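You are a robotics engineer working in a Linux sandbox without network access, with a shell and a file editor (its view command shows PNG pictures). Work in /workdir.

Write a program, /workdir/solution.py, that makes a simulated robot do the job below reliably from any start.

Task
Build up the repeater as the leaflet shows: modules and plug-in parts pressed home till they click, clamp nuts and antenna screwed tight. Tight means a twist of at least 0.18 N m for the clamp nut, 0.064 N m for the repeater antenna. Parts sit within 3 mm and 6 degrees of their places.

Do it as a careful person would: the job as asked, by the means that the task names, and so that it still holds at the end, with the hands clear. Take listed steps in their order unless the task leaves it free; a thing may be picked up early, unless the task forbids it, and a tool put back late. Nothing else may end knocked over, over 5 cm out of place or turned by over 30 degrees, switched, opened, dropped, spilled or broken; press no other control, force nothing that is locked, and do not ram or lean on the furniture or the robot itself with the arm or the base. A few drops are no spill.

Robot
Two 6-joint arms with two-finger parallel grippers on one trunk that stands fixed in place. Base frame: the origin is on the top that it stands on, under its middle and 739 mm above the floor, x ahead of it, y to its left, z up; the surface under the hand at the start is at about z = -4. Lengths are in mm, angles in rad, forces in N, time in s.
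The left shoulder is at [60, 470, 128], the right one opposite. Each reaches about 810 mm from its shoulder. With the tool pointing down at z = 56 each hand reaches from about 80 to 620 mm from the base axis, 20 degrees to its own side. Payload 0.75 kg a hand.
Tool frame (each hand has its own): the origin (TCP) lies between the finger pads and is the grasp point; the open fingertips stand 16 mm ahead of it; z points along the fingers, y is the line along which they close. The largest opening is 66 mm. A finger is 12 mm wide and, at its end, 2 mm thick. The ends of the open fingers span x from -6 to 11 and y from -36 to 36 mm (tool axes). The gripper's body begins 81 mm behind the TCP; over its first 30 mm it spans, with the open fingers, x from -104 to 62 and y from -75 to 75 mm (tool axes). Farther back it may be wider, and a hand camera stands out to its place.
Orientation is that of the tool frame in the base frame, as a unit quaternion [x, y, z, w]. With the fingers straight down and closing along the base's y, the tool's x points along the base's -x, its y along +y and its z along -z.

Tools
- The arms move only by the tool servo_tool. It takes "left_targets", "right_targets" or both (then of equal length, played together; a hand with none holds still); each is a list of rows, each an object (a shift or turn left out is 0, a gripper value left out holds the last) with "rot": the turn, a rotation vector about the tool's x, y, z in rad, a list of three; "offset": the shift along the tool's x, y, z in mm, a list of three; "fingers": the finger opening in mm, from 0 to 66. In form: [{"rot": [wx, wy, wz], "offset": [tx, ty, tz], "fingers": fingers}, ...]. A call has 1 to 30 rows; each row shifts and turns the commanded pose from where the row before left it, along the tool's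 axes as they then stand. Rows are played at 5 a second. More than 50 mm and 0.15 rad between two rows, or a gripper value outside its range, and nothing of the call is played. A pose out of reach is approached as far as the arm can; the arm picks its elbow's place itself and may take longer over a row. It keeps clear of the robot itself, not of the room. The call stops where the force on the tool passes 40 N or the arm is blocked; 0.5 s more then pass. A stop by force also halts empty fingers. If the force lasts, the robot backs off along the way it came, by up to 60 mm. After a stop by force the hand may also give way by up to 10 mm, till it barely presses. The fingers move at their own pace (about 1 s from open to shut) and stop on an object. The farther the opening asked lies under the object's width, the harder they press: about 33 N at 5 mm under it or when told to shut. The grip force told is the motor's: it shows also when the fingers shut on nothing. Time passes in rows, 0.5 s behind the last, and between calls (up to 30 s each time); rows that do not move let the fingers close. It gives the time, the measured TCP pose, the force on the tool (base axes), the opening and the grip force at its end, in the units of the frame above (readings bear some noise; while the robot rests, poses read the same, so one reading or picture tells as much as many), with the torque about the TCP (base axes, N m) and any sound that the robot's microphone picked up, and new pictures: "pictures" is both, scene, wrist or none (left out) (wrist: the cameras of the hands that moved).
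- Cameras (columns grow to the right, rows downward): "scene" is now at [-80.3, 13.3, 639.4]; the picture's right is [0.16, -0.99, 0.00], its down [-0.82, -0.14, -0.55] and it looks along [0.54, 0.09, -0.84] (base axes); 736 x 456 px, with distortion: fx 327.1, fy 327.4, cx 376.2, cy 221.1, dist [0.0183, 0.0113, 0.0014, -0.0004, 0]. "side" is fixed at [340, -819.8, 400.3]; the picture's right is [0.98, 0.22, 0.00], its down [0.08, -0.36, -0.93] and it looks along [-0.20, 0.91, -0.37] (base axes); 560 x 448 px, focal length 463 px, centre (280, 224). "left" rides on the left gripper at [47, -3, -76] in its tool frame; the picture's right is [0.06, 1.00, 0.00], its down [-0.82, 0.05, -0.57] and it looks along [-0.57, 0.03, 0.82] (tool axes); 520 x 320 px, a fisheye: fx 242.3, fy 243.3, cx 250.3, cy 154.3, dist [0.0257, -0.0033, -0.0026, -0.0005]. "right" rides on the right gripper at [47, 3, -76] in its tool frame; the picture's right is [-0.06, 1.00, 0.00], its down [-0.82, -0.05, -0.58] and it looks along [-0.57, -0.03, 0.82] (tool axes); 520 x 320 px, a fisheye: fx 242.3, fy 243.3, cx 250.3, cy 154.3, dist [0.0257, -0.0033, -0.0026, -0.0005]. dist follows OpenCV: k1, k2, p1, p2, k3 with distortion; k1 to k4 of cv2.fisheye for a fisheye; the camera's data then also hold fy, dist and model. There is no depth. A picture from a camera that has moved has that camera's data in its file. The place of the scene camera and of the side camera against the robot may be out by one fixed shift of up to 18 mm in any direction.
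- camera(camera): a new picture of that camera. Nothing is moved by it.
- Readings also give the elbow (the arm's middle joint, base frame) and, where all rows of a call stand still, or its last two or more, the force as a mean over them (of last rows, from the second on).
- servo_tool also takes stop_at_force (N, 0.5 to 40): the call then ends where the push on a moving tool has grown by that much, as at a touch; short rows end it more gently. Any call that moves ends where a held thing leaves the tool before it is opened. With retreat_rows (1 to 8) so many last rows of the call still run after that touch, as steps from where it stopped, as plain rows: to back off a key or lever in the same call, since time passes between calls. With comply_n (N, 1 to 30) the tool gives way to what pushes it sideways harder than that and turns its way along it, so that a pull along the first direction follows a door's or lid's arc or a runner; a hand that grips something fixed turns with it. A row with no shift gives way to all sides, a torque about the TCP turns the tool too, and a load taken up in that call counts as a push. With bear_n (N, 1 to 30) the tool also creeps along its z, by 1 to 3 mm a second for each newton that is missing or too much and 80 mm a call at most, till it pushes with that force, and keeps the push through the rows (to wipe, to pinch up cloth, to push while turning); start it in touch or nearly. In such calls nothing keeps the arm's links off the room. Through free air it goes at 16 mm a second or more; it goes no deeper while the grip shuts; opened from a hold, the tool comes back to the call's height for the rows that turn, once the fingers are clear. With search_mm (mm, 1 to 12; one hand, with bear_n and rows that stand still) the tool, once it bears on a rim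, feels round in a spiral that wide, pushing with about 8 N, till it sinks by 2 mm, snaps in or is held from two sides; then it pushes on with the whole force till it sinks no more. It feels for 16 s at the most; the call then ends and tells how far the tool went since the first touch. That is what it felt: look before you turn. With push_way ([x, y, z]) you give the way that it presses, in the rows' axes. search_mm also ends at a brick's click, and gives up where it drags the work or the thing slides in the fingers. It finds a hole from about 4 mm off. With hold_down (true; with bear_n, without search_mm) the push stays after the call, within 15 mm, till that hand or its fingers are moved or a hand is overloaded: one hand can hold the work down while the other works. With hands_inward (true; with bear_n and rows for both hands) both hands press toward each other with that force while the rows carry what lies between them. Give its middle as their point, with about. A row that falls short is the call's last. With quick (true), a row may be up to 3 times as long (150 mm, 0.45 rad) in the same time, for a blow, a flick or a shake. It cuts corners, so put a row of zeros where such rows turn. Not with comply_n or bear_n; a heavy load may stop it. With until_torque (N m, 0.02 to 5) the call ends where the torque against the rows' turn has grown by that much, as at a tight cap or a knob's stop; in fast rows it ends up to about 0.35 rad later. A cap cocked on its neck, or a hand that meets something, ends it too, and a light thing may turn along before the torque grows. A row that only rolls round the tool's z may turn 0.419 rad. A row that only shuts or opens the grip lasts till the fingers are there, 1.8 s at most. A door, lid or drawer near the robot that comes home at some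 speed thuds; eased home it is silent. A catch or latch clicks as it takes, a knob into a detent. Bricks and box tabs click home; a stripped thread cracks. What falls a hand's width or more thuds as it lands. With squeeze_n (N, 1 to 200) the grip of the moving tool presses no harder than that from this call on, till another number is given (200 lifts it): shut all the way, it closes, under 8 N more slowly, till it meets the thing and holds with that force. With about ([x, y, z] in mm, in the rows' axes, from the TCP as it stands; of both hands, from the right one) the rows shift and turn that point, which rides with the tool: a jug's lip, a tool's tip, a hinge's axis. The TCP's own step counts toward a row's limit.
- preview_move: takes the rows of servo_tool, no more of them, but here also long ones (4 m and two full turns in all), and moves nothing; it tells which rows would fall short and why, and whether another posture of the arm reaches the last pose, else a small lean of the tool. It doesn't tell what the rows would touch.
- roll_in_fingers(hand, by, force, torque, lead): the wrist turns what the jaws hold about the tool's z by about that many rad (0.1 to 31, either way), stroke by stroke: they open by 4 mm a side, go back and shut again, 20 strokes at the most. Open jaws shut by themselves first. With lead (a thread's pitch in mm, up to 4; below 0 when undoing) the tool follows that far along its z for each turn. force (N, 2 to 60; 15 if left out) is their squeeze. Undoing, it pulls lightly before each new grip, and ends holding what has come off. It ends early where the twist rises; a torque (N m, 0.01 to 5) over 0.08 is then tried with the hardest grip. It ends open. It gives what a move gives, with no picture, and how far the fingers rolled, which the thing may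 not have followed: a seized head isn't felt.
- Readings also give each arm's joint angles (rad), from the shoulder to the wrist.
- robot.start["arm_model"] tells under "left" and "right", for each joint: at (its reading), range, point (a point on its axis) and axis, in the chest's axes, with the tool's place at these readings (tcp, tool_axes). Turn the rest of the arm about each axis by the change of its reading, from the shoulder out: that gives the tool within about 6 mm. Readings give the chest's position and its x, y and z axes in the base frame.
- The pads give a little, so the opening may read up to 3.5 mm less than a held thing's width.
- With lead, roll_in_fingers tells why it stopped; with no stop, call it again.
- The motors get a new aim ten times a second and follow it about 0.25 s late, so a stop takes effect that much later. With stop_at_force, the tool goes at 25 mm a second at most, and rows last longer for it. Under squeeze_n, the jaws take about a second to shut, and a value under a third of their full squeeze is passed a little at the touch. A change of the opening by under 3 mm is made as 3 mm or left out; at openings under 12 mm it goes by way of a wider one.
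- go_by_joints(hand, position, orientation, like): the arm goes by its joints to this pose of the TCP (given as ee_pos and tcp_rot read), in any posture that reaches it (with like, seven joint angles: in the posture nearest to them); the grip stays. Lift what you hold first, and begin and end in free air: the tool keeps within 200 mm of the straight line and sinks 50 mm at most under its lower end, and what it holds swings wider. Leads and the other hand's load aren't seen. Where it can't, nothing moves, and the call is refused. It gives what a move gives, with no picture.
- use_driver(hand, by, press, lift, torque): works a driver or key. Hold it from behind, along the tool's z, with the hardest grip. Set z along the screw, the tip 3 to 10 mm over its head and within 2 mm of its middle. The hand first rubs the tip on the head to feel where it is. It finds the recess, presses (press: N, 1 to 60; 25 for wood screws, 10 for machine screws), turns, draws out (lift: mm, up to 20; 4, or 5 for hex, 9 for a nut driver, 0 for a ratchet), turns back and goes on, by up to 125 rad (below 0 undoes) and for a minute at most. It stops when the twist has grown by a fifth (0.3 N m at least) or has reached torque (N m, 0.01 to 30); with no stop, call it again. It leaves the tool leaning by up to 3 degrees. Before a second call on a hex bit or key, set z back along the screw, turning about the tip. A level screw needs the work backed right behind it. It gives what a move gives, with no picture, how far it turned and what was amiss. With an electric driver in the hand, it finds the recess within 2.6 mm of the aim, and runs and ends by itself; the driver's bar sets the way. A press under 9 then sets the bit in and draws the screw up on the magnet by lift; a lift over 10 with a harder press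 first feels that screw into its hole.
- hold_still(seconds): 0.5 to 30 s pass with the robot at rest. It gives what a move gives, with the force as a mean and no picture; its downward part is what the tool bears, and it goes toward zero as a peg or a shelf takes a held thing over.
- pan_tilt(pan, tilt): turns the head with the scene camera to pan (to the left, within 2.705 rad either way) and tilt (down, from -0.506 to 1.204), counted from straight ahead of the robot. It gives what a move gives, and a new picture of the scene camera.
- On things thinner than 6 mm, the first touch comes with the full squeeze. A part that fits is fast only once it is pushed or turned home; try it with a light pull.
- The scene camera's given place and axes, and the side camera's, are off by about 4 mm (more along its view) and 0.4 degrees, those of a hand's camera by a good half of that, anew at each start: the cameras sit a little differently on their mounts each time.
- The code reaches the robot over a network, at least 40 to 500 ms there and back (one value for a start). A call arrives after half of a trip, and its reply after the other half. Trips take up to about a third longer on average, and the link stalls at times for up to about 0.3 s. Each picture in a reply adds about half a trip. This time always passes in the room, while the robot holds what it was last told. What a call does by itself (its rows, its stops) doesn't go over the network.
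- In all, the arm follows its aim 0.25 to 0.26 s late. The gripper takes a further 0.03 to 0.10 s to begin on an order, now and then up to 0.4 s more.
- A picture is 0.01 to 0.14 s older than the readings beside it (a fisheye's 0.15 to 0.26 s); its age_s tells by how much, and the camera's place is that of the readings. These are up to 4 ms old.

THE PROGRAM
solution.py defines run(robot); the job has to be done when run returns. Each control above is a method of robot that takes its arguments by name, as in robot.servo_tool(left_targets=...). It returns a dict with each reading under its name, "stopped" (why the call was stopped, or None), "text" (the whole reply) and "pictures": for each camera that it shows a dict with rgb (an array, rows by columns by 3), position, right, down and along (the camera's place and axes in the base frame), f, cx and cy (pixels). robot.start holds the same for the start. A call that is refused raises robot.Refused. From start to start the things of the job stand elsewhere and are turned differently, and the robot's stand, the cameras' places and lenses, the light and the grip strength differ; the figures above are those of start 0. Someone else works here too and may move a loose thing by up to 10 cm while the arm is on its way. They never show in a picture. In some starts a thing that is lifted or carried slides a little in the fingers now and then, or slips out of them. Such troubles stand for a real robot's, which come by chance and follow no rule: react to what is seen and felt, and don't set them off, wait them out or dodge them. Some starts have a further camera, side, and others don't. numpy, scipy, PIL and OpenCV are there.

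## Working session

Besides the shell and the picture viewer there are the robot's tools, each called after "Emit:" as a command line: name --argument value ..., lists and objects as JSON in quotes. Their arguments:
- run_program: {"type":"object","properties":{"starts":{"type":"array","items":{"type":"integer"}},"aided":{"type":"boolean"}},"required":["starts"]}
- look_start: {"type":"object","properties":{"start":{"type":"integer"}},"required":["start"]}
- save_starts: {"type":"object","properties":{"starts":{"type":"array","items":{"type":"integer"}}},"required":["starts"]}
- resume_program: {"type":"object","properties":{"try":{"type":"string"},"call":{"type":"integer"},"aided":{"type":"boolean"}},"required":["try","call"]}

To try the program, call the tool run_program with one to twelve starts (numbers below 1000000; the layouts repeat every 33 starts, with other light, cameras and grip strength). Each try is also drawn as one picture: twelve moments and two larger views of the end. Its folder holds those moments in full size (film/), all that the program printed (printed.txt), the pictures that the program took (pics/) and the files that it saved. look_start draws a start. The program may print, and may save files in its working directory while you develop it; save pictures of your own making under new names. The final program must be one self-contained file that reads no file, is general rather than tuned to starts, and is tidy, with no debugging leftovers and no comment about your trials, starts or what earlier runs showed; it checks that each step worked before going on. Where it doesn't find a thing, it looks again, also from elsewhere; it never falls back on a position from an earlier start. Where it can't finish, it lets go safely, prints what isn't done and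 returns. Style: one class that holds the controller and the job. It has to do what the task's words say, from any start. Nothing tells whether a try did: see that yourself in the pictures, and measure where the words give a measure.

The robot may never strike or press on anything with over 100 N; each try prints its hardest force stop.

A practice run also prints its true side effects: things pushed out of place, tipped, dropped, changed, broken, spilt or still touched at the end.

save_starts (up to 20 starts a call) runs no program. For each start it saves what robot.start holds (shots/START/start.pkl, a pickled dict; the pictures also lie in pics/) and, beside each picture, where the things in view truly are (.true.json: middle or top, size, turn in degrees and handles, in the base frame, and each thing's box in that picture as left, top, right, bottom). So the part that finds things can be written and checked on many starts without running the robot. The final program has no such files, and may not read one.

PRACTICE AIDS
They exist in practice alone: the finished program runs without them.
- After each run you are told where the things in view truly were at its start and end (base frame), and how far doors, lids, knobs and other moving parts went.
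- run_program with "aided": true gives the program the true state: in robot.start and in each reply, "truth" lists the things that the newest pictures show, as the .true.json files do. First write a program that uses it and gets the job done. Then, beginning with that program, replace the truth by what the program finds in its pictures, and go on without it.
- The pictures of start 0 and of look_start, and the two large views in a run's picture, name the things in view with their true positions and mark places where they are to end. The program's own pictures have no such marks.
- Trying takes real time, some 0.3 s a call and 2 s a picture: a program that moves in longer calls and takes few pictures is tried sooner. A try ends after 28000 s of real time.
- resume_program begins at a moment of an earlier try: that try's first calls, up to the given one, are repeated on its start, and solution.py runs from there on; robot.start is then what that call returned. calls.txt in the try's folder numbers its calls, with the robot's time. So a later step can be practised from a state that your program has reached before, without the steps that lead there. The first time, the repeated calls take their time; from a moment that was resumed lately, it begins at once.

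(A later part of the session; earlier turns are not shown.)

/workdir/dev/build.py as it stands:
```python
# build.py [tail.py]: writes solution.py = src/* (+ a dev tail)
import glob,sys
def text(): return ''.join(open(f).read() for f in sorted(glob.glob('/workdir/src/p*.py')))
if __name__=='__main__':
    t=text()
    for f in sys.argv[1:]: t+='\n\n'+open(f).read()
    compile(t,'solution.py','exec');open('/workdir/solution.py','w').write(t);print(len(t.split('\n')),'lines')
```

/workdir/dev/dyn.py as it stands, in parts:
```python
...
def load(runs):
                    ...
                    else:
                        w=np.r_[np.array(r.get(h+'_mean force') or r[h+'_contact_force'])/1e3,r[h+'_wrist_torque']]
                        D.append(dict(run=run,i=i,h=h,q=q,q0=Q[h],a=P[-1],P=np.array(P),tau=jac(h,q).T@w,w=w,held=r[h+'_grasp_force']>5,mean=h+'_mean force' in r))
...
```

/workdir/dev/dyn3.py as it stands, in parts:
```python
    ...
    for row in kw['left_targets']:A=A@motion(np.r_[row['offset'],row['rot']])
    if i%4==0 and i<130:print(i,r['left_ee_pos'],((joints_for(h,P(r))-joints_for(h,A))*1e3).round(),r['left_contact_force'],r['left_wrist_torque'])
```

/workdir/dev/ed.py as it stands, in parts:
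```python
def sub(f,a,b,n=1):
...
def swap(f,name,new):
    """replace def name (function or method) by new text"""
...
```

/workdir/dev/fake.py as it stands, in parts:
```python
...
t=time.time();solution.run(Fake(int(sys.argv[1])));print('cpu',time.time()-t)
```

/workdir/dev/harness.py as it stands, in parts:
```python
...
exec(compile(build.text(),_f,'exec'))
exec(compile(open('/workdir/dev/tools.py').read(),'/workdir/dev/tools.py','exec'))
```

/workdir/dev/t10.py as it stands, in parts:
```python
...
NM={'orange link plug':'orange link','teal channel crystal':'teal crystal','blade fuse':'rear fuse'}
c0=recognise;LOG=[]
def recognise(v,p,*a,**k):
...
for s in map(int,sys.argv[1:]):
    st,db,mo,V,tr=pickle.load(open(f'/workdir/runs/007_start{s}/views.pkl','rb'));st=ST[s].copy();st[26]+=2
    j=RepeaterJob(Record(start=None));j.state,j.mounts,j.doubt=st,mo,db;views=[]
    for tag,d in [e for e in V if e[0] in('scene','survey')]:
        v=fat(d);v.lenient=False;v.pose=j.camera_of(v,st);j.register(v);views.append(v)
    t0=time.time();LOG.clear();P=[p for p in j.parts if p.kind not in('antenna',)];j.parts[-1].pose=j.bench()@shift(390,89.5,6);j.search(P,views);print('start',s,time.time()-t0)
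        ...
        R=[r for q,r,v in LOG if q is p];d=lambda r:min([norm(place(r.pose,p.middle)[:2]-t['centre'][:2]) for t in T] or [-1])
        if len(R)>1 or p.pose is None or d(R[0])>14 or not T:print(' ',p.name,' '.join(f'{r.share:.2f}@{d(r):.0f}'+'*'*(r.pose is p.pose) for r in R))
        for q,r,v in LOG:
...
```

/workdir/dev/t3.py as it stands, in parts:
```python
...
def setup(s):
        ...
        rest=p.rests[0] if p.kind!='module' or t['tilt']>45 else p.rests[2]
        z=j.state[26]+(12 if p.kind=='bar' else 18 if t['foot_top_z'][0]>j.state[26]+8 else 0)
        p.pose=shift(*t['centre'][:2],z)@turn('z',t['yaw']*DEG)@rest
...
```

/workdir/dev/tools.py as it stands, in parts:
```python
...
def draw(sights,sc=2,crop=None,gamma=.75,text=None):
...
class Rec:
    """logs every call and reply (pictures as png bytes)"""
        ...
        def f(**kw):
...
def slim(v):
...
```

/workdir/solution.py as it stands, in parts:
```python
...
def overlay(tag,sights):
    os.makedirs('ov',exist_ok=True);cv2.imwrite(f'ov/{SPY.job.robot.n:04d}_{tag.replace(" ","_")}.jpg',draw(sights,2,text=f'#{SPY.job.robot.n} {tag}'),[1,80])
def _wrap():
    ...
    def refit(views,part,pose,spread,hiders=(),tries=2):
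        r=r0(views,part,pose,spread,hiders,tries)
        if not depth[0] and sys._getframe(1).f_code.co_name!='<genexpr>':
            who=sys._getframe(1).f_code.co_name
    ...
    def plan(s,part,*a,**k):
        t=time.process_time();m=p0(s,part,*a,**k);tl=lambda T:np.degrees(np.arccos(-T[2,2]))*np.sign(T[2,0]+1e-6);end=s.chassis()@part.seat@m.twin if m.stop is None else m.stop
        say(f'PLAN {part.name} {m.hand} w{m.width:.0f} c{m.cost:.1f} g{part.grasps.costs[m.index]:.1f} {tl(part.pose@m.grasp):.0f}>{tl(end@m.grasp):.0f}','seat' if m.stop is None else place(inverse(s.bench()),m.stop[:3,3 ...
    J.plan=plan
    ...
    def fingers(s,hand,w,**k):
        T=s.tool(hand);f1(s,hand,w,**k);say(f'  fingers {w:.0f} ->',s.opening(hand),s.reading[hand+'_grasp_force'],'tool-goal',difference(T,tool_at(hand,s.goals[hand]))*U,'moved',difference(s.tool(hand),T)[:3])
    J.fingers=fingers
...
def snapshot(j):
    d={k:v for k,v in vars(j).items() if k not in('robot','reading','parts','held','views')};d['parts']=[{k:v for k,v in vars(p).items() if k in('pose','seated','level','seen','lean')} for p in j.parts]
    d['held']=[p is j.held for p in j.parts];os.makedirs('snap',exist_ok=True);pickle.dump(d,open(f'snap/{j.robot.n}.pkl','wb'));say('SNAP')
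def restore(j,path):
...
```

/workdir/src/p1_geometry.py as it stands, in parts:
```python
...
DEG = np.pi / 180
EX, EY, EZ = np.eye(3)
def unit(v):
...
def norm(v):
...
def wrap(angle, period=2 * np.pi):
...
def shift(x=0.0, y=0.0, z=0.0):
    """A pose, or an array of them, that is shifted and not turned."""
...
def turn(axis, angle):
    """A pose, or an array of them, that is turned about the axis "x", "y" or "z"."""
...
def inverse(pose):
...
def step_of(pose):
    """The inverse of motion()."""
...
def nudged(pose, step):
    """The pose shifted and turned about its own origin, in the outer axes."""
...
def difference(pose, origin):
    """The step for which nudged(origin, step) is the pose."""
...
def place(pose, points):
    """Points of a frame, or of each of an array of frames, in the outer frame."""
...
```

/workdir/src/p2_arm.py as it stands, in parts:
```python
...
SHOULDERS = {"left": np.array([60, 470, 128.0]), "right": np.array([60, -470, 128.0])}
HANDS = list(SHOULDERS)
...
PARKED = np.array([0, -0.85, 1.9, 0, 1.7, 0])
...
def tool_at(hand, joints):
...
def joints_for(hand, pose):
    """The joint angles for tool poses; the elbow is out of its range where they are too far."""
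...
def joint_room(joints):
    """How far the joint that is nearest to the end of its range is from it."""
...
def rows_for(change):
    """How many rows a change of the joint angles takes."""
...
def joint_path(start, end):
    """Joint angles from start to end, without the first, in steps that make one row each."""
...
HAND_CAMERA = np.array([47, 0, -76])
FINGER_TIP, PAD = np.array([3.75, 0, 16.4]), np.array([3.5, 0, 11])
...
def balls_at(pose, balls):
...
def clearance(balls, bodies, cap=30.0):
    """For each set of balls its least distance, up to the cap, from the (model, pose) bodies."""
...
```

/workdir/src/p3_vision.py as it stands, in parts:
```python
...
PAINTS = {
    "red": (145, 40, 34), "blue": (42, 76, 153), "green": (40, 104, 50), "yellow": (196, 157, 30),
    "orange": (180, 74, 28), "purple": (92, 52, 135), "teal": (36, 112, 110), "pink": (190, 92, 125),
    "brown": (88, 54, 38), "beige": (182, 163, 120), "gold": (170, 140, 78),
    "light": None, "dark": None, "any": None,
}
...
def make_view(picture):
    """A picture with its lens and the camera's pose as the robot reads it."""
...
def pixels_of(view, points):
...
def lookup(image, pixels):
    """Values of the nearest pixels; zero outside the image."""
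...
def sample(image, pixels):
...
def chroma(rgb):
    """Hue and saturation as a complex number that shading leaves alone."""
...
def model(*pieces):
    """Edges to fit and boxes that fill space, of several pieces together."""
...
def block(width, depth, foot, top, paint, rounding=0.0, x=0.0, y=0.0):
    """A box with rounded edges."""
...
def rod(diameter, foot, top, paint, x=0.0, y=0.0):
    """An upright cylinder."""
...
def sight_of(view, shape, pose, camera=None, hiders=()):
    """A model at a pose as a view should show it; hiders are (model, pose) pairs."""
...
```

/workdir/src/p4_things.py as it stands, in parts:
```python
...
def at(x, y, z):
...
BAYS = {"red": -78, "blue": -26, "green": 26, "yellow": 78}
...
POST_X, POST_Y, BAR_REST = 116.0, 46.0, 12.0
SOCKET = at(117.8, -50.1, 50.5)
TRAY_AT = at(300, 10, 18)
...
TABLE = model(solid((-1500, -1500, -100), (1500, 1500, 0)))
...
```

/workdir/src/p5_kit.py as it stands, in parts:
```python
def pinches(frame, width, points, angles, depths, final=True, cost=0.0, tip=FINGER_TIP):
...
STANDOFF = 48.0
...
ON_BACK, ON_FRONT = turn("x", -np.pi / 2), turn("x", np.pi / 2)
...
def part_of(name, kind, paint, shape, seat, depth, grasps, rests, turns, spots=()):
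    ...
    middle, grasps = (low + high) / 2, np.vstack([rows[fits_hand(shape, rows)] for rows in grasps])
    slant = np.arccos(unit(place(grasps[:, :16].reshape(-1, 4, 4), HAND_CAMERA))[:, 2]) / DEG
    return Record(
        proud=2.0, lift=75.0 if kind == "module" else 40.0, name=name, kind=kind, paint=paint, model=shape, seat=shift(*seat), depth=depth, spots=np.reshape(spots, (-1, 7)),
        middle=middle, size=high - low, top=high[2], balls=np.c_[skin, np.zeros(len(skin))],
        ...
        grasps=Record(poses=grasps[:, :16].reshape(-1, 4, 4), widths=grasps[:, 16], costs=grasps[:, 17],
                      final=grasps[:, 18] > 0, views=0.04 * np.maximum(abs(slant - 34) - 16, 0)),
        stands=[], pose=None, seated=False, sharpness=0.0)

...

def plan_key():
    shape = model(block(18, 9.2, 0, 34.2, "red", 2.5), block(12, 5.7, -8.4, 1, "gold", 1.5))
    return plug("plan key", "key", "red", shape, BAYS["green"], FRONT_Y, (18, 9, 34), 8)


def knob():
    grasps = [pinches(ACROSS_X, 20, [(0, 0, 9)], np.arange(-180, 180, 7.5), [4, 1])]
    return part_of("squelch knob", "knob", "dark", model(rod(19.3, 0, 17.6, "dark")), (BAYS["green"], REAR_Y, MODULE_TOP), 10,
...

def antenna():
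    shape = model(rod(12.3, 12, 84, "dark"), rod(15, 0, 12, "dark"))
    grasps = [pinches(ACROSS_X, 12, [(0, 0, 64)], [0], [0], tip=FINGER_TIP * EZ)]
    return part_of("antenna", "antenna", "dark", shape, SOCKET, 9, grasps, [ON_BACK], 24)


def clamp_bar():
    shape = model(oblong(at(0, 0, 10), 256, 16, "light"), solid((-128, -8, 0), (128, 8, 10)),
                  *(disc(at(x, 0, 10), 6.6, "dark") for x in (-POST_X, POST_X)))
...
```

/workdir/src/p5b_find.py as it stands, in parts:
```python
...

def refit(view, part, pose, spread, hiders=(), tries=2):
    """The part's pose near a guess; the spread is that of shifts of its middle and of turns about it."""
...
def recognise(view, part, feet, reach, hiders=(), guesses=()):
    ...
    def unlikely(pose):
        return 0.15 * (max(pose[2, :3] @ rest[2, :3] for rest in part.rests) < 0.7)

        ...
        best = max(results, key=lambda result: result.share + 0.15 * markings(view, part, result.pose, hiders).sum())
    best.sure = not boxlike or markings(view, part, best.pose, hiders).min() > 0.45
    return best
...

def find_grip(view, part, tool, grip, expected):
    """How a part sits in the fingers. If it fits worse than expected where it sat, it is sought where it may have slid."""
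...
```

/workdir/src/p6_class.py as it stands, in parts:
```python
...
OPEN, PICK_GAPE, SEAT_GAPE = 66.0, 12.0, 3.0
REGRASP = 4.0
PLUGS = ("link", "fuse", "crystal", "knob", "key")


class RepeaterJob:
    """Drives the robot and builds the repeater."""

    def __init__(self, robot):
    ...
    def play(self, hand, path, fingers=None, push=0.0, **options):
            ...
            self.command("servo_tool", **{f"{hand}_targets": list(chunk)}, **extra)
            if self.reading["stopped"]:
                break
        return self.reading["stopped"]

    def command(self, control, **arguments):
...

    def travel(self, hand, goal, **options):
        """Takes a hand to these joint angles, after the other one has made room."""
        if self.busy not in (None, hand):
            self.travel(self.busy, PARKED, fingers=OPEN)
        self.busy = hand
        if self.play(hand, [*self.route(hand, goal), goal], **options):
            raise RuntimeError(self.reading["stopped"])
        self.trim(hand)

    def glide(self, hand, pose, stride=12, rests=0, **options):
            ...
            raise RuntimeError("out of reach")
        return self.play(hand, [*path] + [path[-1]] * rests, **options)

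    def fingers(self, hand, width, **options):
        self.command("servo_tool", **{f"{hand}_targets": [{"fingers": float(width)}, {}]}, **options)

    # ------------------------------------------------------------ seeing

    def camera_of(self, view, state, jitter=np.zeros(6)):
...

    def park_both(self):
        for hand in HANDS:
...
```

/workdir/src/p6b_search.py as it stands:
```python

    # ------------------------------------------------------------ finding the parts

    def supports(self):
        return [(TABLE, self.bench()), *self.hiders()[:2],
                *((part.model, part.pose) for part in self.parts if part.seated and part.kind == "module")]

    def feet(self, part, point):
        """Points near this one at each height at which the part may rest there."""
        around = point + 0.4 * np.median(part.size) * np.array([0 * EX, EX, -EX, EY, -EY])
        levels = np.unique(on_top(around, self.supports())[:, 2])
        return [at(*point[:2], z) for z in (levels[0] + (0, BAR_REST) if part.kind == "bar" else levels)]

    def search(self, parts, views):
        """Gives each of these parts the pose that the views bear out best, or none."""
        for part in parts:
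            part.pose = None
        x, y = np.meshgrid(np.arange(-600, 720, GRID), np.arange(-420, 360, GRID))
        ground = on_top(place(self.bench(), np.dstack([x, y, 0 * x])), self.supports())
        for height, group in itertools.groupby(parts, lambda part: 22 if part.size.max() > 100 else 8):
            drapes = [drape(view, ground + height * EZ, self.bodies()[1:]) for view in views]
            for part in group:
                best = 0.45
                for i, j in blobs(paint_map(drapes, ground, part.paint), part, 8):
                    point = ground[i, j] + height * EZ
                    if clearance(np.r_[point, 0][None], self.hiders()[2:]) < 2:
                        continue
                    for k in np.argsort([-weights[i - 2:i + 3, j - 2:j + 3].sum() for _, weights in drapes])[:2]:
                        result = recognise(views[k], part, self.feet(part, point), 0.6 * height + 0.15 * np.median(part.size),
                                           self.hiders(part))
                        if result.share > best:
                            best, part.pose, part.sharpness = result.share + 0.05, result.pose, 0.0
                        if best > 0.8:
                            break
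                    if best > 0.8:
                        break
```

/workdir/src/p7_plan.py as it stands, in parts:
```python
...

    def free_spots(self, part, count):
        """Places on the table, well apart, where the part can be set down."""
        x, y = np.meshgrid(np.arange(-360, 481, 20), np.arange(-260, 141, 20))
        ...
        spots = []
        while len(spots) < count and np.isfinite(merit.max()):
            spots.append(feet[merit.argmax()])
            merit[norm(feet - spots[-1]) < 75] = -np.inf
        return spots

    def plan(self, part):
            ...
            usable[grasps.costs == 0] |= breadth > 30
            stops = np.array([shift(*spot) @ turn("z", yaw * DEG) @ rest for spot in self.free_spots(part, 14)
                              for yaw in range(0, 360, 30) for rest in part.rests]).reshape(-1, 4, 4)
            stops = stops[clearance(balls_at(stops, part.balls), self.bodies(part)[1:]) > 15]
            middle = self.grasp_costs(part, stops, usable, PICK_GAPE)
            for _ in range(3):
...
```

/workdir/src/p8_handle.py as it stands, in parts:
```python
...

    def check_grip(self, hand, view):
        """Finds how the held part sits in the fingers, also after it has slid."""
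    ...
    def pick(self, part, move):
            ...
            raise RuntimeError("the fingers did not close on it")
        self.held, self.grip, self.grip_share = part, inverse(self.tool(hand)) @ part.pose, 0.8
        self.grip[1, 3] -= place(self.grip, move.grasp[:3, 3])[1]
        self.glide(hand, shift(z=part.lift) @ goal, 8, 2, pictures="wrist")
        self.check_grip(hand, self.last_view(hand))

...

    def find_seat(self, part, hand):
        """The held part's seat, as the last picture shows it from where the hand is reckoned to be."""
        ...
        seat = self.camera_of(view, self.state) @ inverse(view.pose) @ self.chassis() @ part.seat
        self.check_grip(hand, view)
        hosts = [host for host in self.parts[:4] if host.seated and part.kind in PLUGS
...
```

View /workdir/v/a.png

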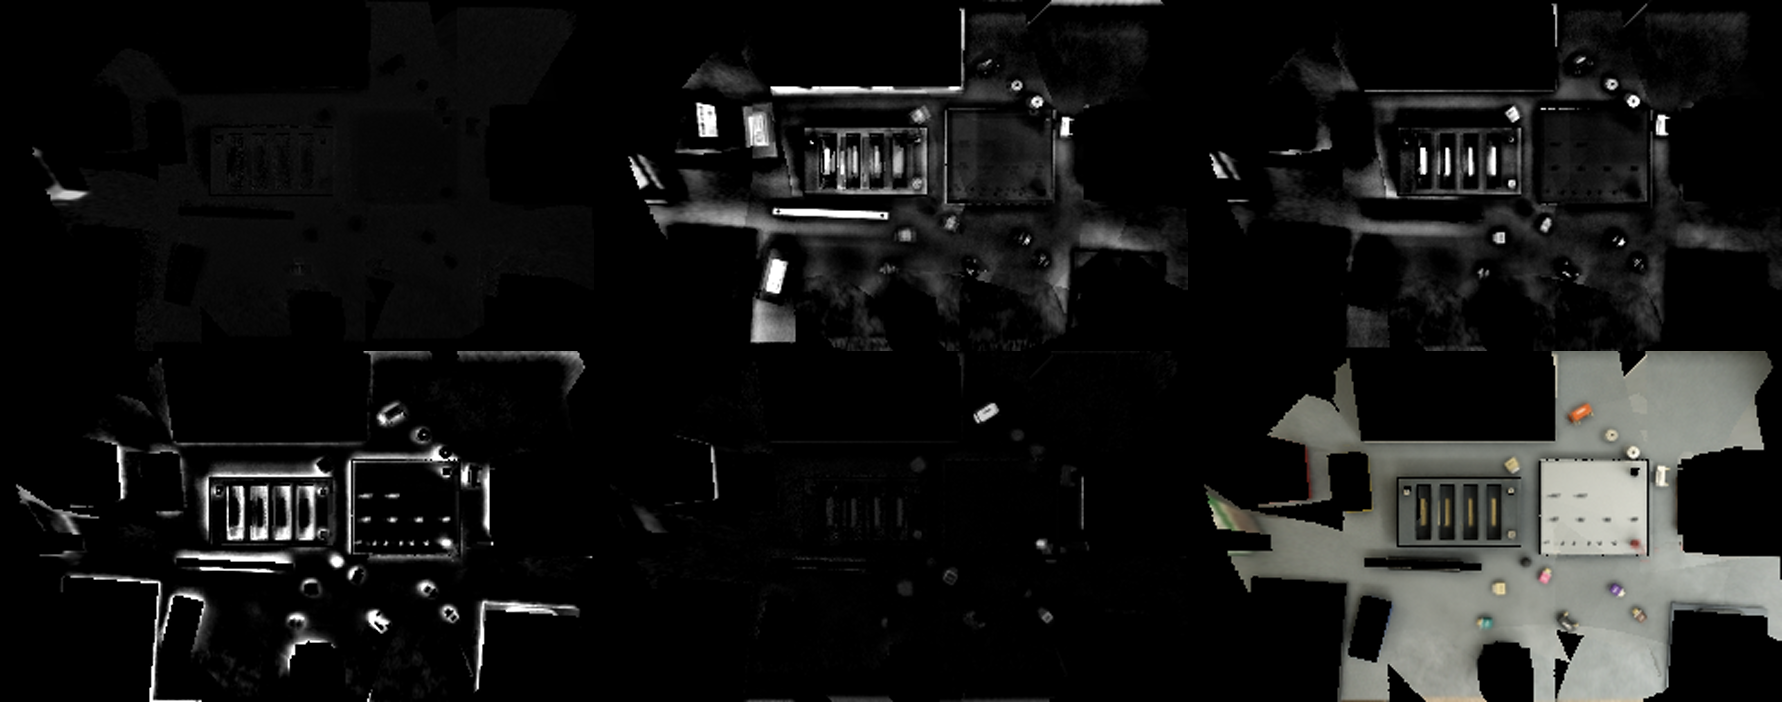

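```bash
cd /workdir && python - <<'E'
import sys;sys.path.insert(0,'dev')
from ed import *
sub('p5b','''def refit(''','''def coloured(view, part, pose):
    """The share of the part's body that shows its paint."""
    low, high = part.model.boxes[0]
    pixels = pixels_of(view, place(pose, low + (high - low) * np.array(list(itertools.product(*[(0.1, 0.37, 0.63, 0.9)] * 3)))))
    paint = chroma(PAINTS[part.paint] or (100, 98, 93))
    off = chroma(sample(view.soft, pixels[None])[0]) - paint
    ratio, seen = 1 + off / paint, lookup(view.clear, pixels)
    alike = (abs(off) < 0.055) | ((abs(np.angle(ratio)) < 0.22) & (abs(ratio) > 0.5) & (abs(ratio) < 1.5))
    return (alike & seen).sum() / (seen.sum() + 1)


def refit(''')
sub('p5b','''    best.sure = not''','''    best.share *= min(1, 0.4 + 1.5 * coloured(view, part, best.pose))
    best.sure = not''')
sub('p5','stands=[], pose=None, seated=False, sharpness=0.0)','stands=[], holder=None, pose=None, seated=False)')
swap('p5','plan_key','''
def plan_key():
    shape = model(block(18, 9.2, 0, 34.2, "red", 2.5), block(12, 5.7, -8.4, 1, "gold", 1.5))
    part = plug("plan key", "key", "red", shape, BAYS["green"], FRONT_Y, (18, 9, 34), 8)
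    part.holder = TRAY_AT + (90, -80, 0)
    return part
''')
swap('p5','antenna','''
def antenna():
    shape = model(rod(12.3, 12, 84, "dark"), rod(15, 0, 12, "dark"))
    grasps = [pinches(ACROSS_X, 12, [(0, 0, 64)], [0], [0], tip=FINGER_TIP * EZ)]
    part = part_of("antenna", "antenna", "dark", shape, SOCKET, 9, grasps, [ON_BACK], 24)
    part.stands, part.holder = [shift(z=-12)], TRAY_AT + (90, 80, 0)
    return part
''')
sub('p5','''    slant = np.arccos(unit(place(grasps[:, :16].reshape(-1, 4, 4), HAND_CAMERA))[:, 2]) / DEG
''','''    slant = np.arccos(unit(place(grasps[:, :16].reshape(-1, 4, 4), HAND_CAMERA))[:, 2]) / DEG
    views = 0.04 * np.maximum(abs(slant - 34) - 16, 0) + 5 * (slant > 55)
''')
sub('p5','views=0.04 * np.maximum(abs(slant - 34) - 16, 0))','views=views)')
sub('p5','proud=2.0,','proud=10.0 if kind == "module" else 2.0,')
sub('p5b','''        return 0.15 * (max(pose[2, :3] @ rest[2, :3] for rest in part.rests) < 0.7)''','''        return 0.15 * (part.holder is None and max(pose[2, :3] @ rest[2, :3] for rest in part.rests) < 0.7)''')
open('src/p6b_search.py','w').write('''
    # ------------------------------------------------------------ finding the parts

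    def supports(self):
        return [(TABLE, self.bench()), *self.hiders()[:2],
                *((part.model, part.pose) for part in self.parts if part.seated and part.kind == "module")]

    def feet(self, part, point):
        """Points near this one at each height at which the part may rest there."""
        around = point + 0.4 * np.median(part.size) * np.array([0 * EX, EX, -EX, EY, -EY])
        levels = np.unique(on_top(around, self.supports())[:, 2])
        return [at(*point[:2], z) for z in (levels[-1] + (0, BAR_REST) if part.kind == "bar" else levels)]

    def survey(self):
        """Looks the whole bench over with the head's camera and the hands'."""
        self.park()
        self.command("pan_tilt", pan=0.1, tilt=1.1)
        scene = self.last_view("scene")
        if not self.register(scene) and not self.find_bench(scene):
            raise RuntimeError("the chassis and the tray are not seen")
        views = [self.look_at([hand], place(self.bench(), at(x, y, 10)), 300, bearing=bearing * DEG)
                 for hand, outlooks in OUTLOOKS.items() for x, y, bearing in outlooks]
        for view in filter(None, views):
            view.pose = self.camera_of(view, self.state)
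        return [scene, *filter(None, views)]

    def search(self, parts, views, ruled_out=()):
        """Gives each of these parts the pose that the views bear out best, or none."""
        for part in parts:
            part.pose = None
        x, y = np.meshgrid(np.arange(-600, 720, GRID), np.arange(-420, 360, GRID))
        ground = on_top(place(self.bench(), np.dstack([x, y, 0 * x])), self.supports())
        parts = sorted(parts, key=lambda part: (part.size.max() < 100, part.holder is None, PAINTS[part.paint] is None,
                                                -part.size.max()))
        for height, group in itertools.groupby(parts, lambda part: 22 if part.size.max() > 100 else 8):
            drapes = [drape(view, ground + height * EZ, self.bodies()[1:]) for view in views]
            for part in group:
                cells, best = list(blobs(paint_map(drapes, ground, part.paint), part, 16)), 0.4
                if part.holder is not None:
                    cells.insert(0, np.unravel_index(np.hypot(x - part.holder[0], y - part.holder[1]).argmin(), x.shape))
                cells = [(i, j) for i, j in cells if all(norm(ground[i, j, :2] - point[:2]) > 22 for point in ruled_out)
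                         and clearance(np.r_[ground[i, j] + height * EZ, 0][None], self.hiders()[2:]) > 2]
                for (rank, (i, j)), choice in itertools.product(enumerate(cells), range(min(len(views), 2))):
                    if best > 0.8 - 0.02 * rank:
                        break
                    view = views[np.argsort([-weights[i - 2:i + 3, j - 2:j + 3].sum() for _, weights in drapes])[choice]]
                    result = recognise(view, part, self.feet(part, ground[i, j]), 1.3 * height, self.hiders(part))
                    if result.share - 0.01 * rank > best:
                        best, part.pose = result.share - 0.01 * rank + 0.04, result.pose

    def inspect(self, part, views):
        """Looks closely at a part where it is thought to be, and finds how it lies."""
        point, side, looks = place(part.pose, part.middle), EZ, []
        for _ in range(5):
            view = self.look_at(HANDS, point, 125 + part.size.max() / 2, side, without=part)
            if view is None:
                break
            views.append(view)
            result = recognise(view, part, self.feet(part, point), 14, self.hiders(part), [part.pose])
            if result.share < 0.5:
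                break
            part.pose = result.pose
            if result.sure or self.in_seat(part):
                self.check_neighbours(part, view)
                return True
            point = place(part.pose, part.middle)
            corners = np.array(list(itertools.product((-1, 1), (-1.3, 1.3), (-1, 1)))) @ part.pose[:3, :3].T
            toward = unit(SHOULDERS[view.hand] - point) - sum(looks)
            side = max(corners[corners[:, 2] > 0], key=lambda corner: corner[:2] @ toward[:2])
            looks.append(1.3 * unit(side))
        return False

    def check_neighbours(self, part, view):
        """Brings the poses of the other loose parts in a close view up to date."""
        for other in self.parts:
            if other is part or other.seated or other.pose is None or norm((other.pose - view.pose)[:3, 3]) > 260:
                continue
            last, result = other.pose, refit(view, other, other.pose, RESTING * 1.5, self.hiders(other))
            if result.sought[0] > 20 and result.share > 0.55:
                other.pose = result.pose
            elif result.sought[0] > 20 and result.share < 0.3:
                self.search([other], [view])
                if other.pose is None or norm((other.pose - last)[:3, 3]) > 130:
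                    other.pose = last

    def locate(self, part):
        """Finds a part: where it was last, else nearby, else anywhere on the bench."""
        views, ruled_out, last = [], [], part.pose

        def found(tries):
            for _ in range(tries * any(views)):
                self.search([part], list(filter(None, views)), ruled_out)
                if part.pose is None or self.inspect(part, views):
                    return part.pose is not None
                ruled_out.append(place(part.pose, part.middle))
            return False

        if last is not None:
            if self.inspect(part, views):
                return
            point = on_top(place(last, part.middle[None]), self.supports())[0]
            views += [self.look_at(HANDS, point, 260, bearing=bearing) for bearing in (-1.6, 1.6)]
            if found(1):
                return
        views[:] = self.survey()
        self.search([other for other in self.parts if not other.seated], views)
        if not found(4):
            part.pose = None
            raise RuntimeError("it is not seen")
''')
swap('p6','look_at','''
    def look_at(self, hands, point, distance, side=EZ, bearing=None, without=None):
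        """Takes a picture of a point, from as near to the given side as an arm can; None if none can."""
        yaw, pitch, roll, farther = (a.ravel() for a in np.meshgrid(
            np.arange(0, 360, 20) * DEG, np.arange(-72, 49, 12) * DEG, (-0.4, 0, 0.4), (0, 40, 90)))
        gaze, reach = at(-np.sin(20 * DEG), 0, np.cos(20 * DEG)), distance + farther
        poses = shift(*point) @ turn("z", yaw) @ turn("y", np.pi - pitch) @ turn("x", roll)
        sides = -poses[:, :3, :3] @ gaze
        poses = poses @ shift(*-(HAND_CAMERA + np.outer(reach, gaze)).T)
        cost = 8 * norm(sides - unit(side)) + abs(roll) + 0.04 * farther + (0 if bearing is None else abs(wrap(yaw - bearing)))
        options, bodies = [], self.bodies()
        for hand in hands:
            joints = joints_for(hand, poses)
            costs = (cost + 0.3 * abs(joints - self.joints(hand)).sum(1) + 0.01 * norm(point - SHOULDERS[hand]))
            order = [k for k in np.argsort(costs) if joint_room(joints[k]) > 0]
            for batch in np.array_split(order, len(order) // 60 + 1) if order else ():
                rays = point + sides[batch, None] * np.linspace(15, reach[batch], 20).T[..., None]
                good = batch[(self.room_at(hand, joints[batch], OPEN, bodies) > 18)
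                             & (clearance(np.concatenate([rays, 0 * rays[..., :1]], -1), self.bodies(without)) > 2)]
                if len(good):
                    options.append((costs[good[0]], hand, joints[good[0]]))
                    break
        if not options:
            return None
        _, hand, joints = min(options)
        self.travel(hand, joints, fingers=OPEN, pictures="wrist")
        view = self.last_view(hand)
        self.register(view)
        return view
''')
swap('p6','park_both','''
    def park(self):
        """Takes the arms out of the way."""
        for hand in HANDS:
            if hand not in self.goals:
                start = self.joints(hand)
                raised = start - (0, 0.2, 0, 0, 0, 0)
                self.play(hand, np.r_[joint_path(start, raised), joint_path(raised, PARKED)], fingers=OPEN)
        if self.busy:
            self.travel(self.busy, PARKED, fingers=OPEN)
            self.busy = None
''')
swap('p6','travel','''
    def travel(self, hand, goal, **options):
        """Takes a hand to these joint angles, after the other one has made room."""
        if self.busy != hand:
            self.park()
        self.busy = hand
        self.play(hand, [*self.route(hand, goal), goal], **options)
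        self.trim(hand)
''')
sub('p6','''            if self.reading["stopped"]:
                break
        return self.reading["stopped"]
''','''            if self.reading["stopped"]:
                raise RuntimeError(self.reading["stopped"])
''')
sub('p6','''        return self.play(hand, [*path] + [path[-1]] * rests, **options)
''','''        self.play(hand, [*path] + [path[-1]] * rests, **options)

    def relax(self, hand, push=0.0):
        """Lets the arm rest where it is, so that it does not spring when the fingers open."""
        self.goals[hand], self.senses[hand] = self.joints(hand), np.zeros(6)
        self.play(hand, [self.goals[hand]] * 2, push=push)
''')
sub('p6','''        if not self.register(scene)''','') if 0 else None
sub('p6','''PLUGS = ("link", "fuse", "crystal", "knob", "key")
''','''PLUGS = ("link", "fuse", "crystal", "knob", "key")
TORQUES = {"nut": 0.18, "antenna": 0.064}
# Points of the bench that each hand looks at in a survey, and its bearing in degrees.
OUTLOOKS = {"right": [(330, -150, 0), (150, 30, 180), (300, 160, 120), (420, 10, 90)],
            "left": [(60, -150, 0), (20, 80, 180), (-60, 0, -90), (-150, -140, -90), (-280, 80, -60), (-450, 0, 0)]}
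''')
swap('p8','inspect','')
swap('p8','check_grip','''
    def check_grip(self, hand):
        """Finds in the last picture how the held part sits in the fingers."""
        part, tool = self.held, self.tool(hand)
        view = make_view(self.reading["pictures"][hand])
        view.pose, view.lenient = tool @ nudged(self.mounts[hand], self.state[MOUNTS[hand]]), True
        result = find_grip(view, part, tool, self.grip, self.grip_share)
        if result.share < 0.4 or self.opening(hand) < 3:
            raise RuntimeError("it is not seen in the fingers")
        part.pose, self.grip, self.grip_share = result.pose, inverse(tool) @ result.pose, result.share
''')
sub('p8','self.check_grip(hand, self.last_view(hand))','self.check_grip(hand)',0)
sub('p8','self.check_grip(hand, view)','self.check_grip(hand)')
sub('p8','inverse(self.tool(hand)) @ part.pose, 0.8','inverse(self.tool(hand)) @ part.pose, 0.72')
swap('p8','let_go','''
    def let_go(self, hand, gape):
        """Opens the fingers by the gape and draws them back."""
        self.relax(hand, 1.0)
        part, self.held = self.held, None
        part.pose = self.tool(hand) @ self.grip
        self.fingers(hand, min(self.opening(hand) + gape + 1, OPEN))
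''')
swap('p8','put','''
    def put(self, part, hand, pose):
        self.travel(hand, joints_for(hand, shift(z=25) @ pose @ inverse(self.grip)), pictures="wrist")
        self.check_grip(hand)
        goal = pose @ inverse(self.grip)
        self.glide(hand, shift(z=7) @ goal, 6)
        self.trim(hand)
        self.glide(hand, shift(z=-1.5) @ goal, 3)
        self.let_go(hand, PICK_GAPE)
        part.pose = pose
        self.glide(hand, goal @ shift(z=-STANDOFF), 8)
''')
swap('p8','insert','''
    def hover(self, part, hand):
        """Brings the held part over its seat, and gives that."""
        seat = self.chassis() @ part.seat
        self.travel(hand, joints_for(hand, shift(z=part.lift) @ seat @ inverse(self.grip)), pictures="wrist")
        seat = self.find_seat(part, hand)
        self.glide(hand, shift(z=part.depth + 9) @ seat @ inverse(self.grip), 8, 2, pictures="wrist")
        self.trim(hand)
        return self.find_seat(part, hand)

    def insert(self, part, hand):
        """Lowers the held part into its seat. Where it lands on the rim, the next likeliest place is tried."""
        seat, rim = self.hover(part, hand), part.depth
        offsets = np.stack(np.mgrid[-7:7.1:0.25, -7:7.1:0.25], -1)
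        chances = (3 + norm(offsets) ** 2 / 2 + 1.2 * (offsets @ self.grip[1, :2]) ** 2) ** -2
        for _ in range(14):
            aim = offsets.reshape(-1, 2)[ndimage.gaussian_filter(chances, 3).argmax()]
            self.glide(hand, seat @ shift(*aim, rim + 3.5) @ inverse(self.grip), 2)
            self.glide(hand, seat @ shift(*aim, rim - 3) @ inverse(self.grip), 1.2)
            self.glide(hand, seat @ shift(*aim, rim - 6) @ inverse(self.grip), 1, 2,
                       push=7 if part.kind in PLUGS else 1, pictures="wrist")
            seat = self.find_seat(part, hand)
            miss = self.miss(hand, seat)
            height = miss[2] + abs(miss[[4, 3]]) @ part.size[:2] / 2
            if self.clicked or (height < rim - 3.3 and norm(miss[:2]) < 5):
                break
            rim = np.clip(height, rim, part.depth + 4)
            chances *= 1 - 0.85 * np.exp(-(norm(offsets - miss[:2]) / 1.1) ** 4)
            chances *= 1 - 0.3 * np.exp(-norm(offsets - aim) ** 2)
            self.relax(hand)
            self.glide(hand, shift(z=8) @ self.tool(hand), 3)
        else:
            raise RuntimeError("it does not go in")
        if part.kind not in PLUGS:
            self.glide(hand, seat @ shift(*miss[:2], part.proud) @ inverse(self.grip), 1.5, 2,
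                       push=6 if part.kind == "module" else 2)
        self.let_go(hand, SEAT_GAPE + 1)
        self.glide(hand, self.tool(hand) @ shift(z=-STANDOFF), 6, 2, pictures="wrist")
        view = self.last_view(hand)
        view.lenient = True
        self.register(view)
        result = refit(view, part, part.pose, np.array([1.5, 1.5, 3, 0.03, 0.03, 0.02]), self.hiders(part))
        part.pose = result.pose
        if not self.clicked and not (result.share > 0.45 and self.in_seat(part)):
            raise RuntimeError("it does not stand in its seat")

    def in_seat(self, part):
        """Whether the part stands in its seat, if not yet home."""
        miss = step_of(inverse(self.chassis() @ part.seat) @ min(part.pose @ part.twins, key=lambda pose: norm(
            pose[:3, 0] - self.chassis()[:3, 0])))
        return norm(miss[:2]) < 4.5 and -5 < miss[2] + abs(miss[[4, 3]]) @ part.size[:2] / 2 < max(part.depth - 6, 8) and norm(miss[3:]) < 0.2

    def press(self, part):
        """Presses a part with the shut fingertips, harder and harder, till it clicks."""
        hand, pose = self.plan_press(part)
        self.travel(hand, joints_for(hand, shift(z=30) @ pose), fingers=0)
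        self.glide(hand, shift(z=part.proud + 1) @ pose, 3)
        for push in range(5, 48, 6):
            height = (self.tool(hand) - pose)[2, 3]
            if self.clicked or height < -5 or norm(self.reading[f"{hand}_contact_force"]) > 32:
                break
            self.glide(hand, shift(z=max(height - 2, 0)) @ pose, 2, 3, push=push)
        self.glide(hand, shift(z=30) @ pose, 8)
        if not self.clicked:
            raise RuntimeError("it does not click")

    def screw(self, part, hand):
        seat = self.hover(part, hand)
        self.glide(hand, seat @ shift(z=part.depth + 3.5) @ inverse(self.grip), 2)
        self.trim(hand)
        self.try_screw(part, hand, seat)
''')
open('src/p9_job.py','w').write('''
    # ------------------------------------------------------------ the whole job

    def back_off(self):
        """After a mishap: frees the busy hand, and sets down what it holds."""
        hand, part = self.busy, self.held
        if hand is None:
            return
        self.relax(hand)
        if part and self.opening(hand) < 3:
            part.pose, self.held = self.tool(hand) @ self.grip, None
            part.pose[:3, 3] += on_top(place(part.pose, part.middle[None]), self.supports())[0] + 10 * EZ - place(part.pose, part.middle)
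        if not self.held:
            if self.room_at(hand, self.joints(hand), self.opening(hand), self.bodies()) < 10:
                self.fingers(hand, min(self.opening(hand) + 5, OPEN))
                self.glide(hand, self.tool(hand) @ shift(z=-STANDOFF), 6)
            return
        if self.room_at(hand, self.joints(hand), self.opening(hand), self.bodies()) < 10:
            self.glide(hand, shift(z=part.lift - 10) @ self.tool(hand), 6)
        stops = self.stops_for(part)
        joints = joints_for(hand, np.array([stops, shift(z=40) @ stops]) @ inverse(self.grip))
        self.held = None
        merit = (np.minimum(self.room_at(hand, joints[0], self.opening(hand), self.bodies(part)), 3)
                 + 20 * np.minimum(joint_room(joints).min(0), 0.25) - 0.01 * rows_for(joints[0] - self.joints(hand)))
        self.held = part
        self.put(part, hand, stops[merit.argmax()])

    def fit_part(self, part):
        """One attempt to take a part from wherever it is to its seat and to make it fast."""
        self.locate(part)
        if not self.in_seat(part):
            for _ in range(5):
                move = self.plan(part)
                self.pick(part, move)
                if move.stop is None:
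                    break
                self.put(part, move.hand, move.stop)
            else:
                raise RuntimeError("no grasp leads to its place")
            self.grip = self.grip @ inverse(move.twin)
            if part.kind in TORQUES:
                return self.screw(part, move.hand)
            self.insert(part, move.hand)
        if part.kind != "bar" and not self.clicked:
            self.press(part)

    def install(self, part):
        """Fits a part, trying again after mishaps; gives the last trouble if it is not done."""
        self.clicked, trouble = False, None
        for _ in range(ATTEMPTS):
            try:
                if trouble:
                    self.back_off()
                if not self.clicked:
                    self.fit_part(part)
                part.pose, part.seated = self.chassis() @ part.seat, True
                return None
            except (RuntimeError, self.robot.Refused) as error:
                trouble = str(error)
                self.mishap(part, trouble)
        return trouble

    def mishap(self, part, trouble):
        print(f"{part.name}: {trouble}")
''')
sub('p6','REGRASP = 4.0','REGRASP, ATTEMPTS = 4.0, 3')
sub('p7','''            stops = np.array([shift(*spot) @ turn("z", yaw * DEG) @ rest for spot in self.free_spots(part, 14)
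                              for yaw in range(0, 360, 30) for rest in part.rests]).reshape(-1, 4, 4)
            stops = stops[clearance(balls_at(stops, part.balls), self.bodies(part)[1:]) > 15]
''','''            stops = self.stops_for(part)
''')
sub('p7','''    def free_spots(self, part, count):
        """Places on the table, well apart, where the part can be set down."""''','''    def stops_for(self, part):
        """Poses on the table, at places well apart, in which the part can be set down."""''')
sub('p7','len(spots) < count','len(spots) < 14')
sub('p7','''        return spots
''','''        stops = np.array([shift(*spot) @ turn("z", yaw * DEG) @ rest
                          for spot in spots for yaw in range(0, 360, 30) for rest in part.rests]).reshape(-1, 4, 4)
        return stops[clearance(balls_at(stops, part.balls), self.bodies(part)[1:]) > 15]
''')
sub('p6b','''        if not self.register(scene) and not self.find_bench(scene):''','''        if self.state[BENCH_PLACE].any():
            self.register(scene)
        elif not self.find_bench(scene):''')
E
cat > dev/spy.py <<'E'
# ---- dev instrumentation
exec(open('/workdir/dev/tools.py').read())
SPY=Record(job=None,n=0,f=None,ctx='')
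def say(*a): SPY.job.robot.say(*[np.round(x,1) if isinstance(x,np.ndarray) and x.size>2 else x for x in a])
def keep(tag,**k):
    if SPY.f is None:SPY.f=open('spy.pkl','wb');os.makedirs('ov',exist_ok=True)
    j=SPY.job;pickle.dump((tag,j.robot.n,dict(k,parts=[(p.pose,p.seated) for p in j.parts],state=j.state)),SPY.f);SPY.f.flush()
def overlay(tag,sights):
    os.makedirs('ov',exist_ok=True);cv2.imwrite(f'ov/{SPY.job.robot.n:04d}_{tag.replace(" ","_")}.jpg',draw(sights,2,text=f'#{SPY.job.robot.n} {tag}'),[1,80])
def B(p,T=None): return place(inverse(SPY.job.bench()),place(p.pose if T is None else T,p.middle)).round()
def _wrap():
    global refit,recognise,fit,find_grip
    r0,c0,f0,h0=refit,recognise,fit,find_grip
    D=lambda part,a,b:step_of(inverse(a@shift(*part.middle))@b@shift(*part.middle))*U
    def fit(*a,**k):
        r=f0(*a,**k);SPY.fit=r;return r
    def refit(view,part,pose,spread,hiders=(),tries=2):
        r=r0(view,part,pose,spread,hiders,tries);who=sys._getframe(1).f_code.co_name
        if who not in('<genexpr>','recognise','find_grip','check_neighbours','find_seat'):
            say(f' {who} {r.share:.2f}/{r.sought.sum():.0f}',D(part,pose,r.pose))
            overlay(who,[sight_of(view,part.model,r.pose,hiders=hiders)]);keep(who,view=slim(view),name=part.name,pose=pose,out=r.pose,spread=spread)
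        elif who=='find_seat':say(f' host {r.share:.2f}/{r.sought.sum():.0f}',D(part,pose,r.pose))
        elif who=='check_neighbours' and r.share<.55 and r.sought[0]>20:say(f' neighbour {part.name} {r.share:.2f}/{r.sought.sum():.0f}')
        return r
    def find_grip(view,part,tool,grip,expected):
        r=h0(view,part,tool,grip,expected);d=D(part,tool@grip,r.pose);say(f' grip {r.share:.2f}/{r.sought.sum():.0f}',d,'SLID'*bool(abs(d).max()>3))
        overlay('grip',[sight_of(view,part.model,r.pose)]);keep('grip',view=slim(view),name=part.name,tool=tool,grip=grip,expected=expected,out=r.pose);return r
    def recognise(view,part,feet,reach,hiders=(),guesses=()):
        r=c0(view,part,feet,reach,hiders,guesses)
        if sys._getframe(1).f_code.co_name=='inspect':
            say(f' inspect {part.name} {view.hand} {r.share:.2f}',r.sure,B(part,r.pose),r.pose[2,:3]);overlay('rec',[sight_of(view,part.model,r.pose,hiders=hiders)])
            keep('rec',view=slim(view),name=part.name,feet=feet,reach=reach,out=r.pose,guesses=guesses)
        else:SPY.tried.setdefault(part.name,[]).append(r)
        return r
    J=RepeaterJob;g0=J.register
    def register(s,view,*a,**k):
        p=view.pose;ok=g0(s,view,*a,**k);r=SPY.fit
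        say(' register',ok if r.sought.sum()>70 else 'True-few',r.shares.round(2).tolist(),r.sought.round().tolist(),difference(view.pose,p)*U,s.state[28:]*[1,1,57.3]);return ok
    J.register=register
    s0=J.search
    def search(s,parts,views,*a):
        SPY.tried={};t=time.process_time();keep('search',views=[slim(v) for v in views],name=[p.name for p in parts],a=a);s0(s,parts,views,*a)
        for p in parts:say(' found' if len(parts)>1 else 'SEARCH',p.name,None if p.pose is None else B(p),' '.join(f'{r.share:.2f}'+'*'*(r.pose is p.pose) for r in SPY.tried.get(p.name,[])))
    J.search=search
    p0=J.plan
    def plan(s,part,*a,**k):
        snapshot(s);m=p0(s,part,*a,**k);tl=lambda T:np.degrees(np.arccos(-T[2,2]))*np.sign(T[2,0]+1e-6);end=s.chassis()@part.seat@m.twin if m.stop is None else m.stop
        say(f'PLAN {part.name} {m.hand} w{m.width:.0f} c{m.cost:.1f} g{part.grasps.costs[m.index]:.1f} {tl(part.pose@m.grasp):.0f}>{tl(end@m.grasp):.0f}','seat' if m.stop is None else B(part,m.stop));return m
    J.plan=plan
    f1=J.fingers
    def fingers(s,hand,w,**k):
        T=s.tool(hand);f1(s,hand,w,**k);say(f' fingers {w:.0f} ->',s.opening(hand),'off',difference(T,tool_at(hand,s.goals[hand]))[:3],'moved',difference(s.tool(hand),T)[:3])
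    J.fingers=fingers
    m0=J.miss
    def miss(s,hand,seat):
        m=m0(s,hand,seat);say('miss',m*U,F(s,hand));return m
    J.miss=miss
    l0=J.glide
    def glide(s,hand,pose,*a,**k):
        l0(s,hand,pose,*a,**k);f=sys._getframe(1)
        if f.f_code.co_name=='press' and 'push' in k:say(' press',hand,k['push'],difference(s.tool(hand),f.f_locals['pose'])[:3],F(s,hand))
    J.glide=glide
    i0=J.install
    def install(s,part):
        snapshot(s);say('BEGIN',part.name);r=i0(s,part);say('DONE' if r is None else 'GAVE UP',part.name);return r
    J.install=install
    def mishap(s,part,t):say('MISHAP',t);print(f'#{s.robot.n}',part.name,t[-95:-48] if 'stopped' in t else t[:50])
    J.mishap=mishap
_wrap()
def true_of(j,p):
    w=p.name.split()
    return [(t['centre'],t['yaw'],t['tilt'],t['foot_top_z']) for t in j.robot.truth or [] if w[-1] in t['name'] and (w[0] in t['name'] or w[-1]=='fuse')]
def F(j,h): return np.array(j.reading.get(h+'_mean force') or j.reading[h+'_contact_force'])
def snapshot(j):
    d={k:v for k,v in vars(j).items() if k not in('robot','reading','parts','held','views')};d['parts']=[{k:v for k,v in vars(p).items() if k in('pose','seated')} for p in j.parts]
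    d['held']=[p is j.held for p in j.parts];os.makedirs('snap',exist_ok=True);pickle.dump(d,open(f'snap/{j.robot.n}.pkl','wb'))
def restore(j,path):
    d=pickle.load(open('/workdir/runs/'+path,'rb'))
    for p,q,h in zip(j.parts,d.pop('parts'),d.pop('held')):
        vars(p).update(q)
        if h:j.held=p
    vars(j).update(d)
E
cat > dev/x1.py <<'E'
def try_screw(j,p,h,seat):
    snapshot(j);say('SCREW snap');j.miss(h,seat)
    j.glide(h,seat@shift(z=p.depth-4)@inverse(j.grip),1.2,2,push=3,pictures='wrist');seat=j.find_seat(p,h);j.miss(h,seat)
    j.held=None
    for k in range(6):
        j.command('roll_in_fingers',hand=h,by=12.56,force=15,torque=1.5*TORQUES[p.kind],lead=1.5);j.miss(h,seat);say(j.opening(h),j.reading[h+'_wrist_torque'],j.joints(h));t=j.reading['text']
        r=j.reading;j.command('camera',camera=h);j.reading=dict(r,pictures=j.reading['pictures']);v=j.last_view(h);v.lenient=True
        p.pose=refit(v,p,p.pose,np.array([.5,.5,3,.01,.01,.001])).pose;say('height',step_of(inverse(seat)@p.pose)[:3])
        if 'twist' in t.split('rolled')[-1] and 'no stop' not in t:break
    j.take_aim(h);j.glide(h,j.tool(h)@shift(z=-STANDOFF),6,2,pictures='wrist');v=j.last_view(h);v.lenient=True;j.register(v)
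    p.pose=refit(v,p,p.pose,np.array([.5,.5,3,.01,.01,.001])).pose;say('height',step_of(inverse(j.chassis()@p.seat)@p.pose)[:3])
RepeaterJob.try_screw=try_screw
def run(robot):
    robot=Rec(robot);j=SPY.job=RepeaterJob(robot)
    j.find_mounts();j.search(j.parts,j.survey())
    for p in j.parts:
        if j.install(p):
            print('GAVE UP',p.name);j.back_off()
            if p.kind=='module':break
    j.park()
E
python dev/build.py dev/spy.py dev/x1.py && python dev/t10.py 9 0 8 3 | cut -c1-150; python dev/fake.py 0 2>&1 | tail -12
```

```text
1717 lines
start 9 3.3877501487731934
  power module 0.77@37*
  control module 
  left clamp nut 0.94@-1*
  right clamp nut 0.95@-1*
  rear fuse 0.65@9 0.82@4*
  teal crystal 0.67@9* 0.22@10
  plan key 0.72@8 0.84@7*
start 0 6.900379657745361
  control module 
  left clamp nut 0.93@-1*
  right clamp nut 0.48@-1 0.43@-1 0.35@-1 0.54@-1* 0.30@-1 0.32@-1 0.45@-1 0.59@-1 0.15@-1 0.28@-1 0.30@-1 0.26@-1 0.16@-1 0.18@-1 0.10@-1 0.06@-1 0.4
  teal crystal 0.53@1 0.60@1* 0.08@473 0.12@468 0.10@424 0.07@446 0.07@515 0.07@516 0.08@521 0.07@505 0.08@384 0.06@393 0.08@689 0.08@696 0.07@663 0.0
  purple crystal 0.46@12* 0.33@0
  brown crystal 0.65@2* 0.28@2 0.18@271 0.27@272 0.06@140 0.07@138 0.40@323 0.53@324 0.09@287 0.12@289 0.31@304 0.47@311
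  pink crystal 0.75@4* 0.71@5
start 8 4.787099599838257
  control module 0.45@59* 0.38@38
  left clamp nut 0.95@-1*
  right clamp nut 0.50@-1 0.19@-1 0.47@-1 0.43@-1 0.42@-1 0.46@-1 0.93@-1*
  white link 0.73@10* 0.66@10 0.71@400 0.37@393
  teal crystal 0.26@2 0.88@4*
  purple crystal 0.66@5* 0.65@5
  pink crystal 0.70@4* 0.73@5 0.11@579 0.09@584 0.11@560 0.17@571 0.10@592 0.11@599
start 3 3.3123061656951904
  control module 
  left clamp nut 0.73@-1 0.64@-1 0.75@-1 0.94@-1*
  right clamp nut 0.73@-1* 0.64@-1 0.31@-1 0.44@-1
  teal crystal 0.66@2* 0.42@3
  pink crystal 0.54@3 0.86@11*
  squelch knob 0.59@12 0.83@5*
#39 power module it is not seen
#60 power module it is not seen
#80 power module it is not seen
GAVE UP power module
cpu 147.34009432792664
```

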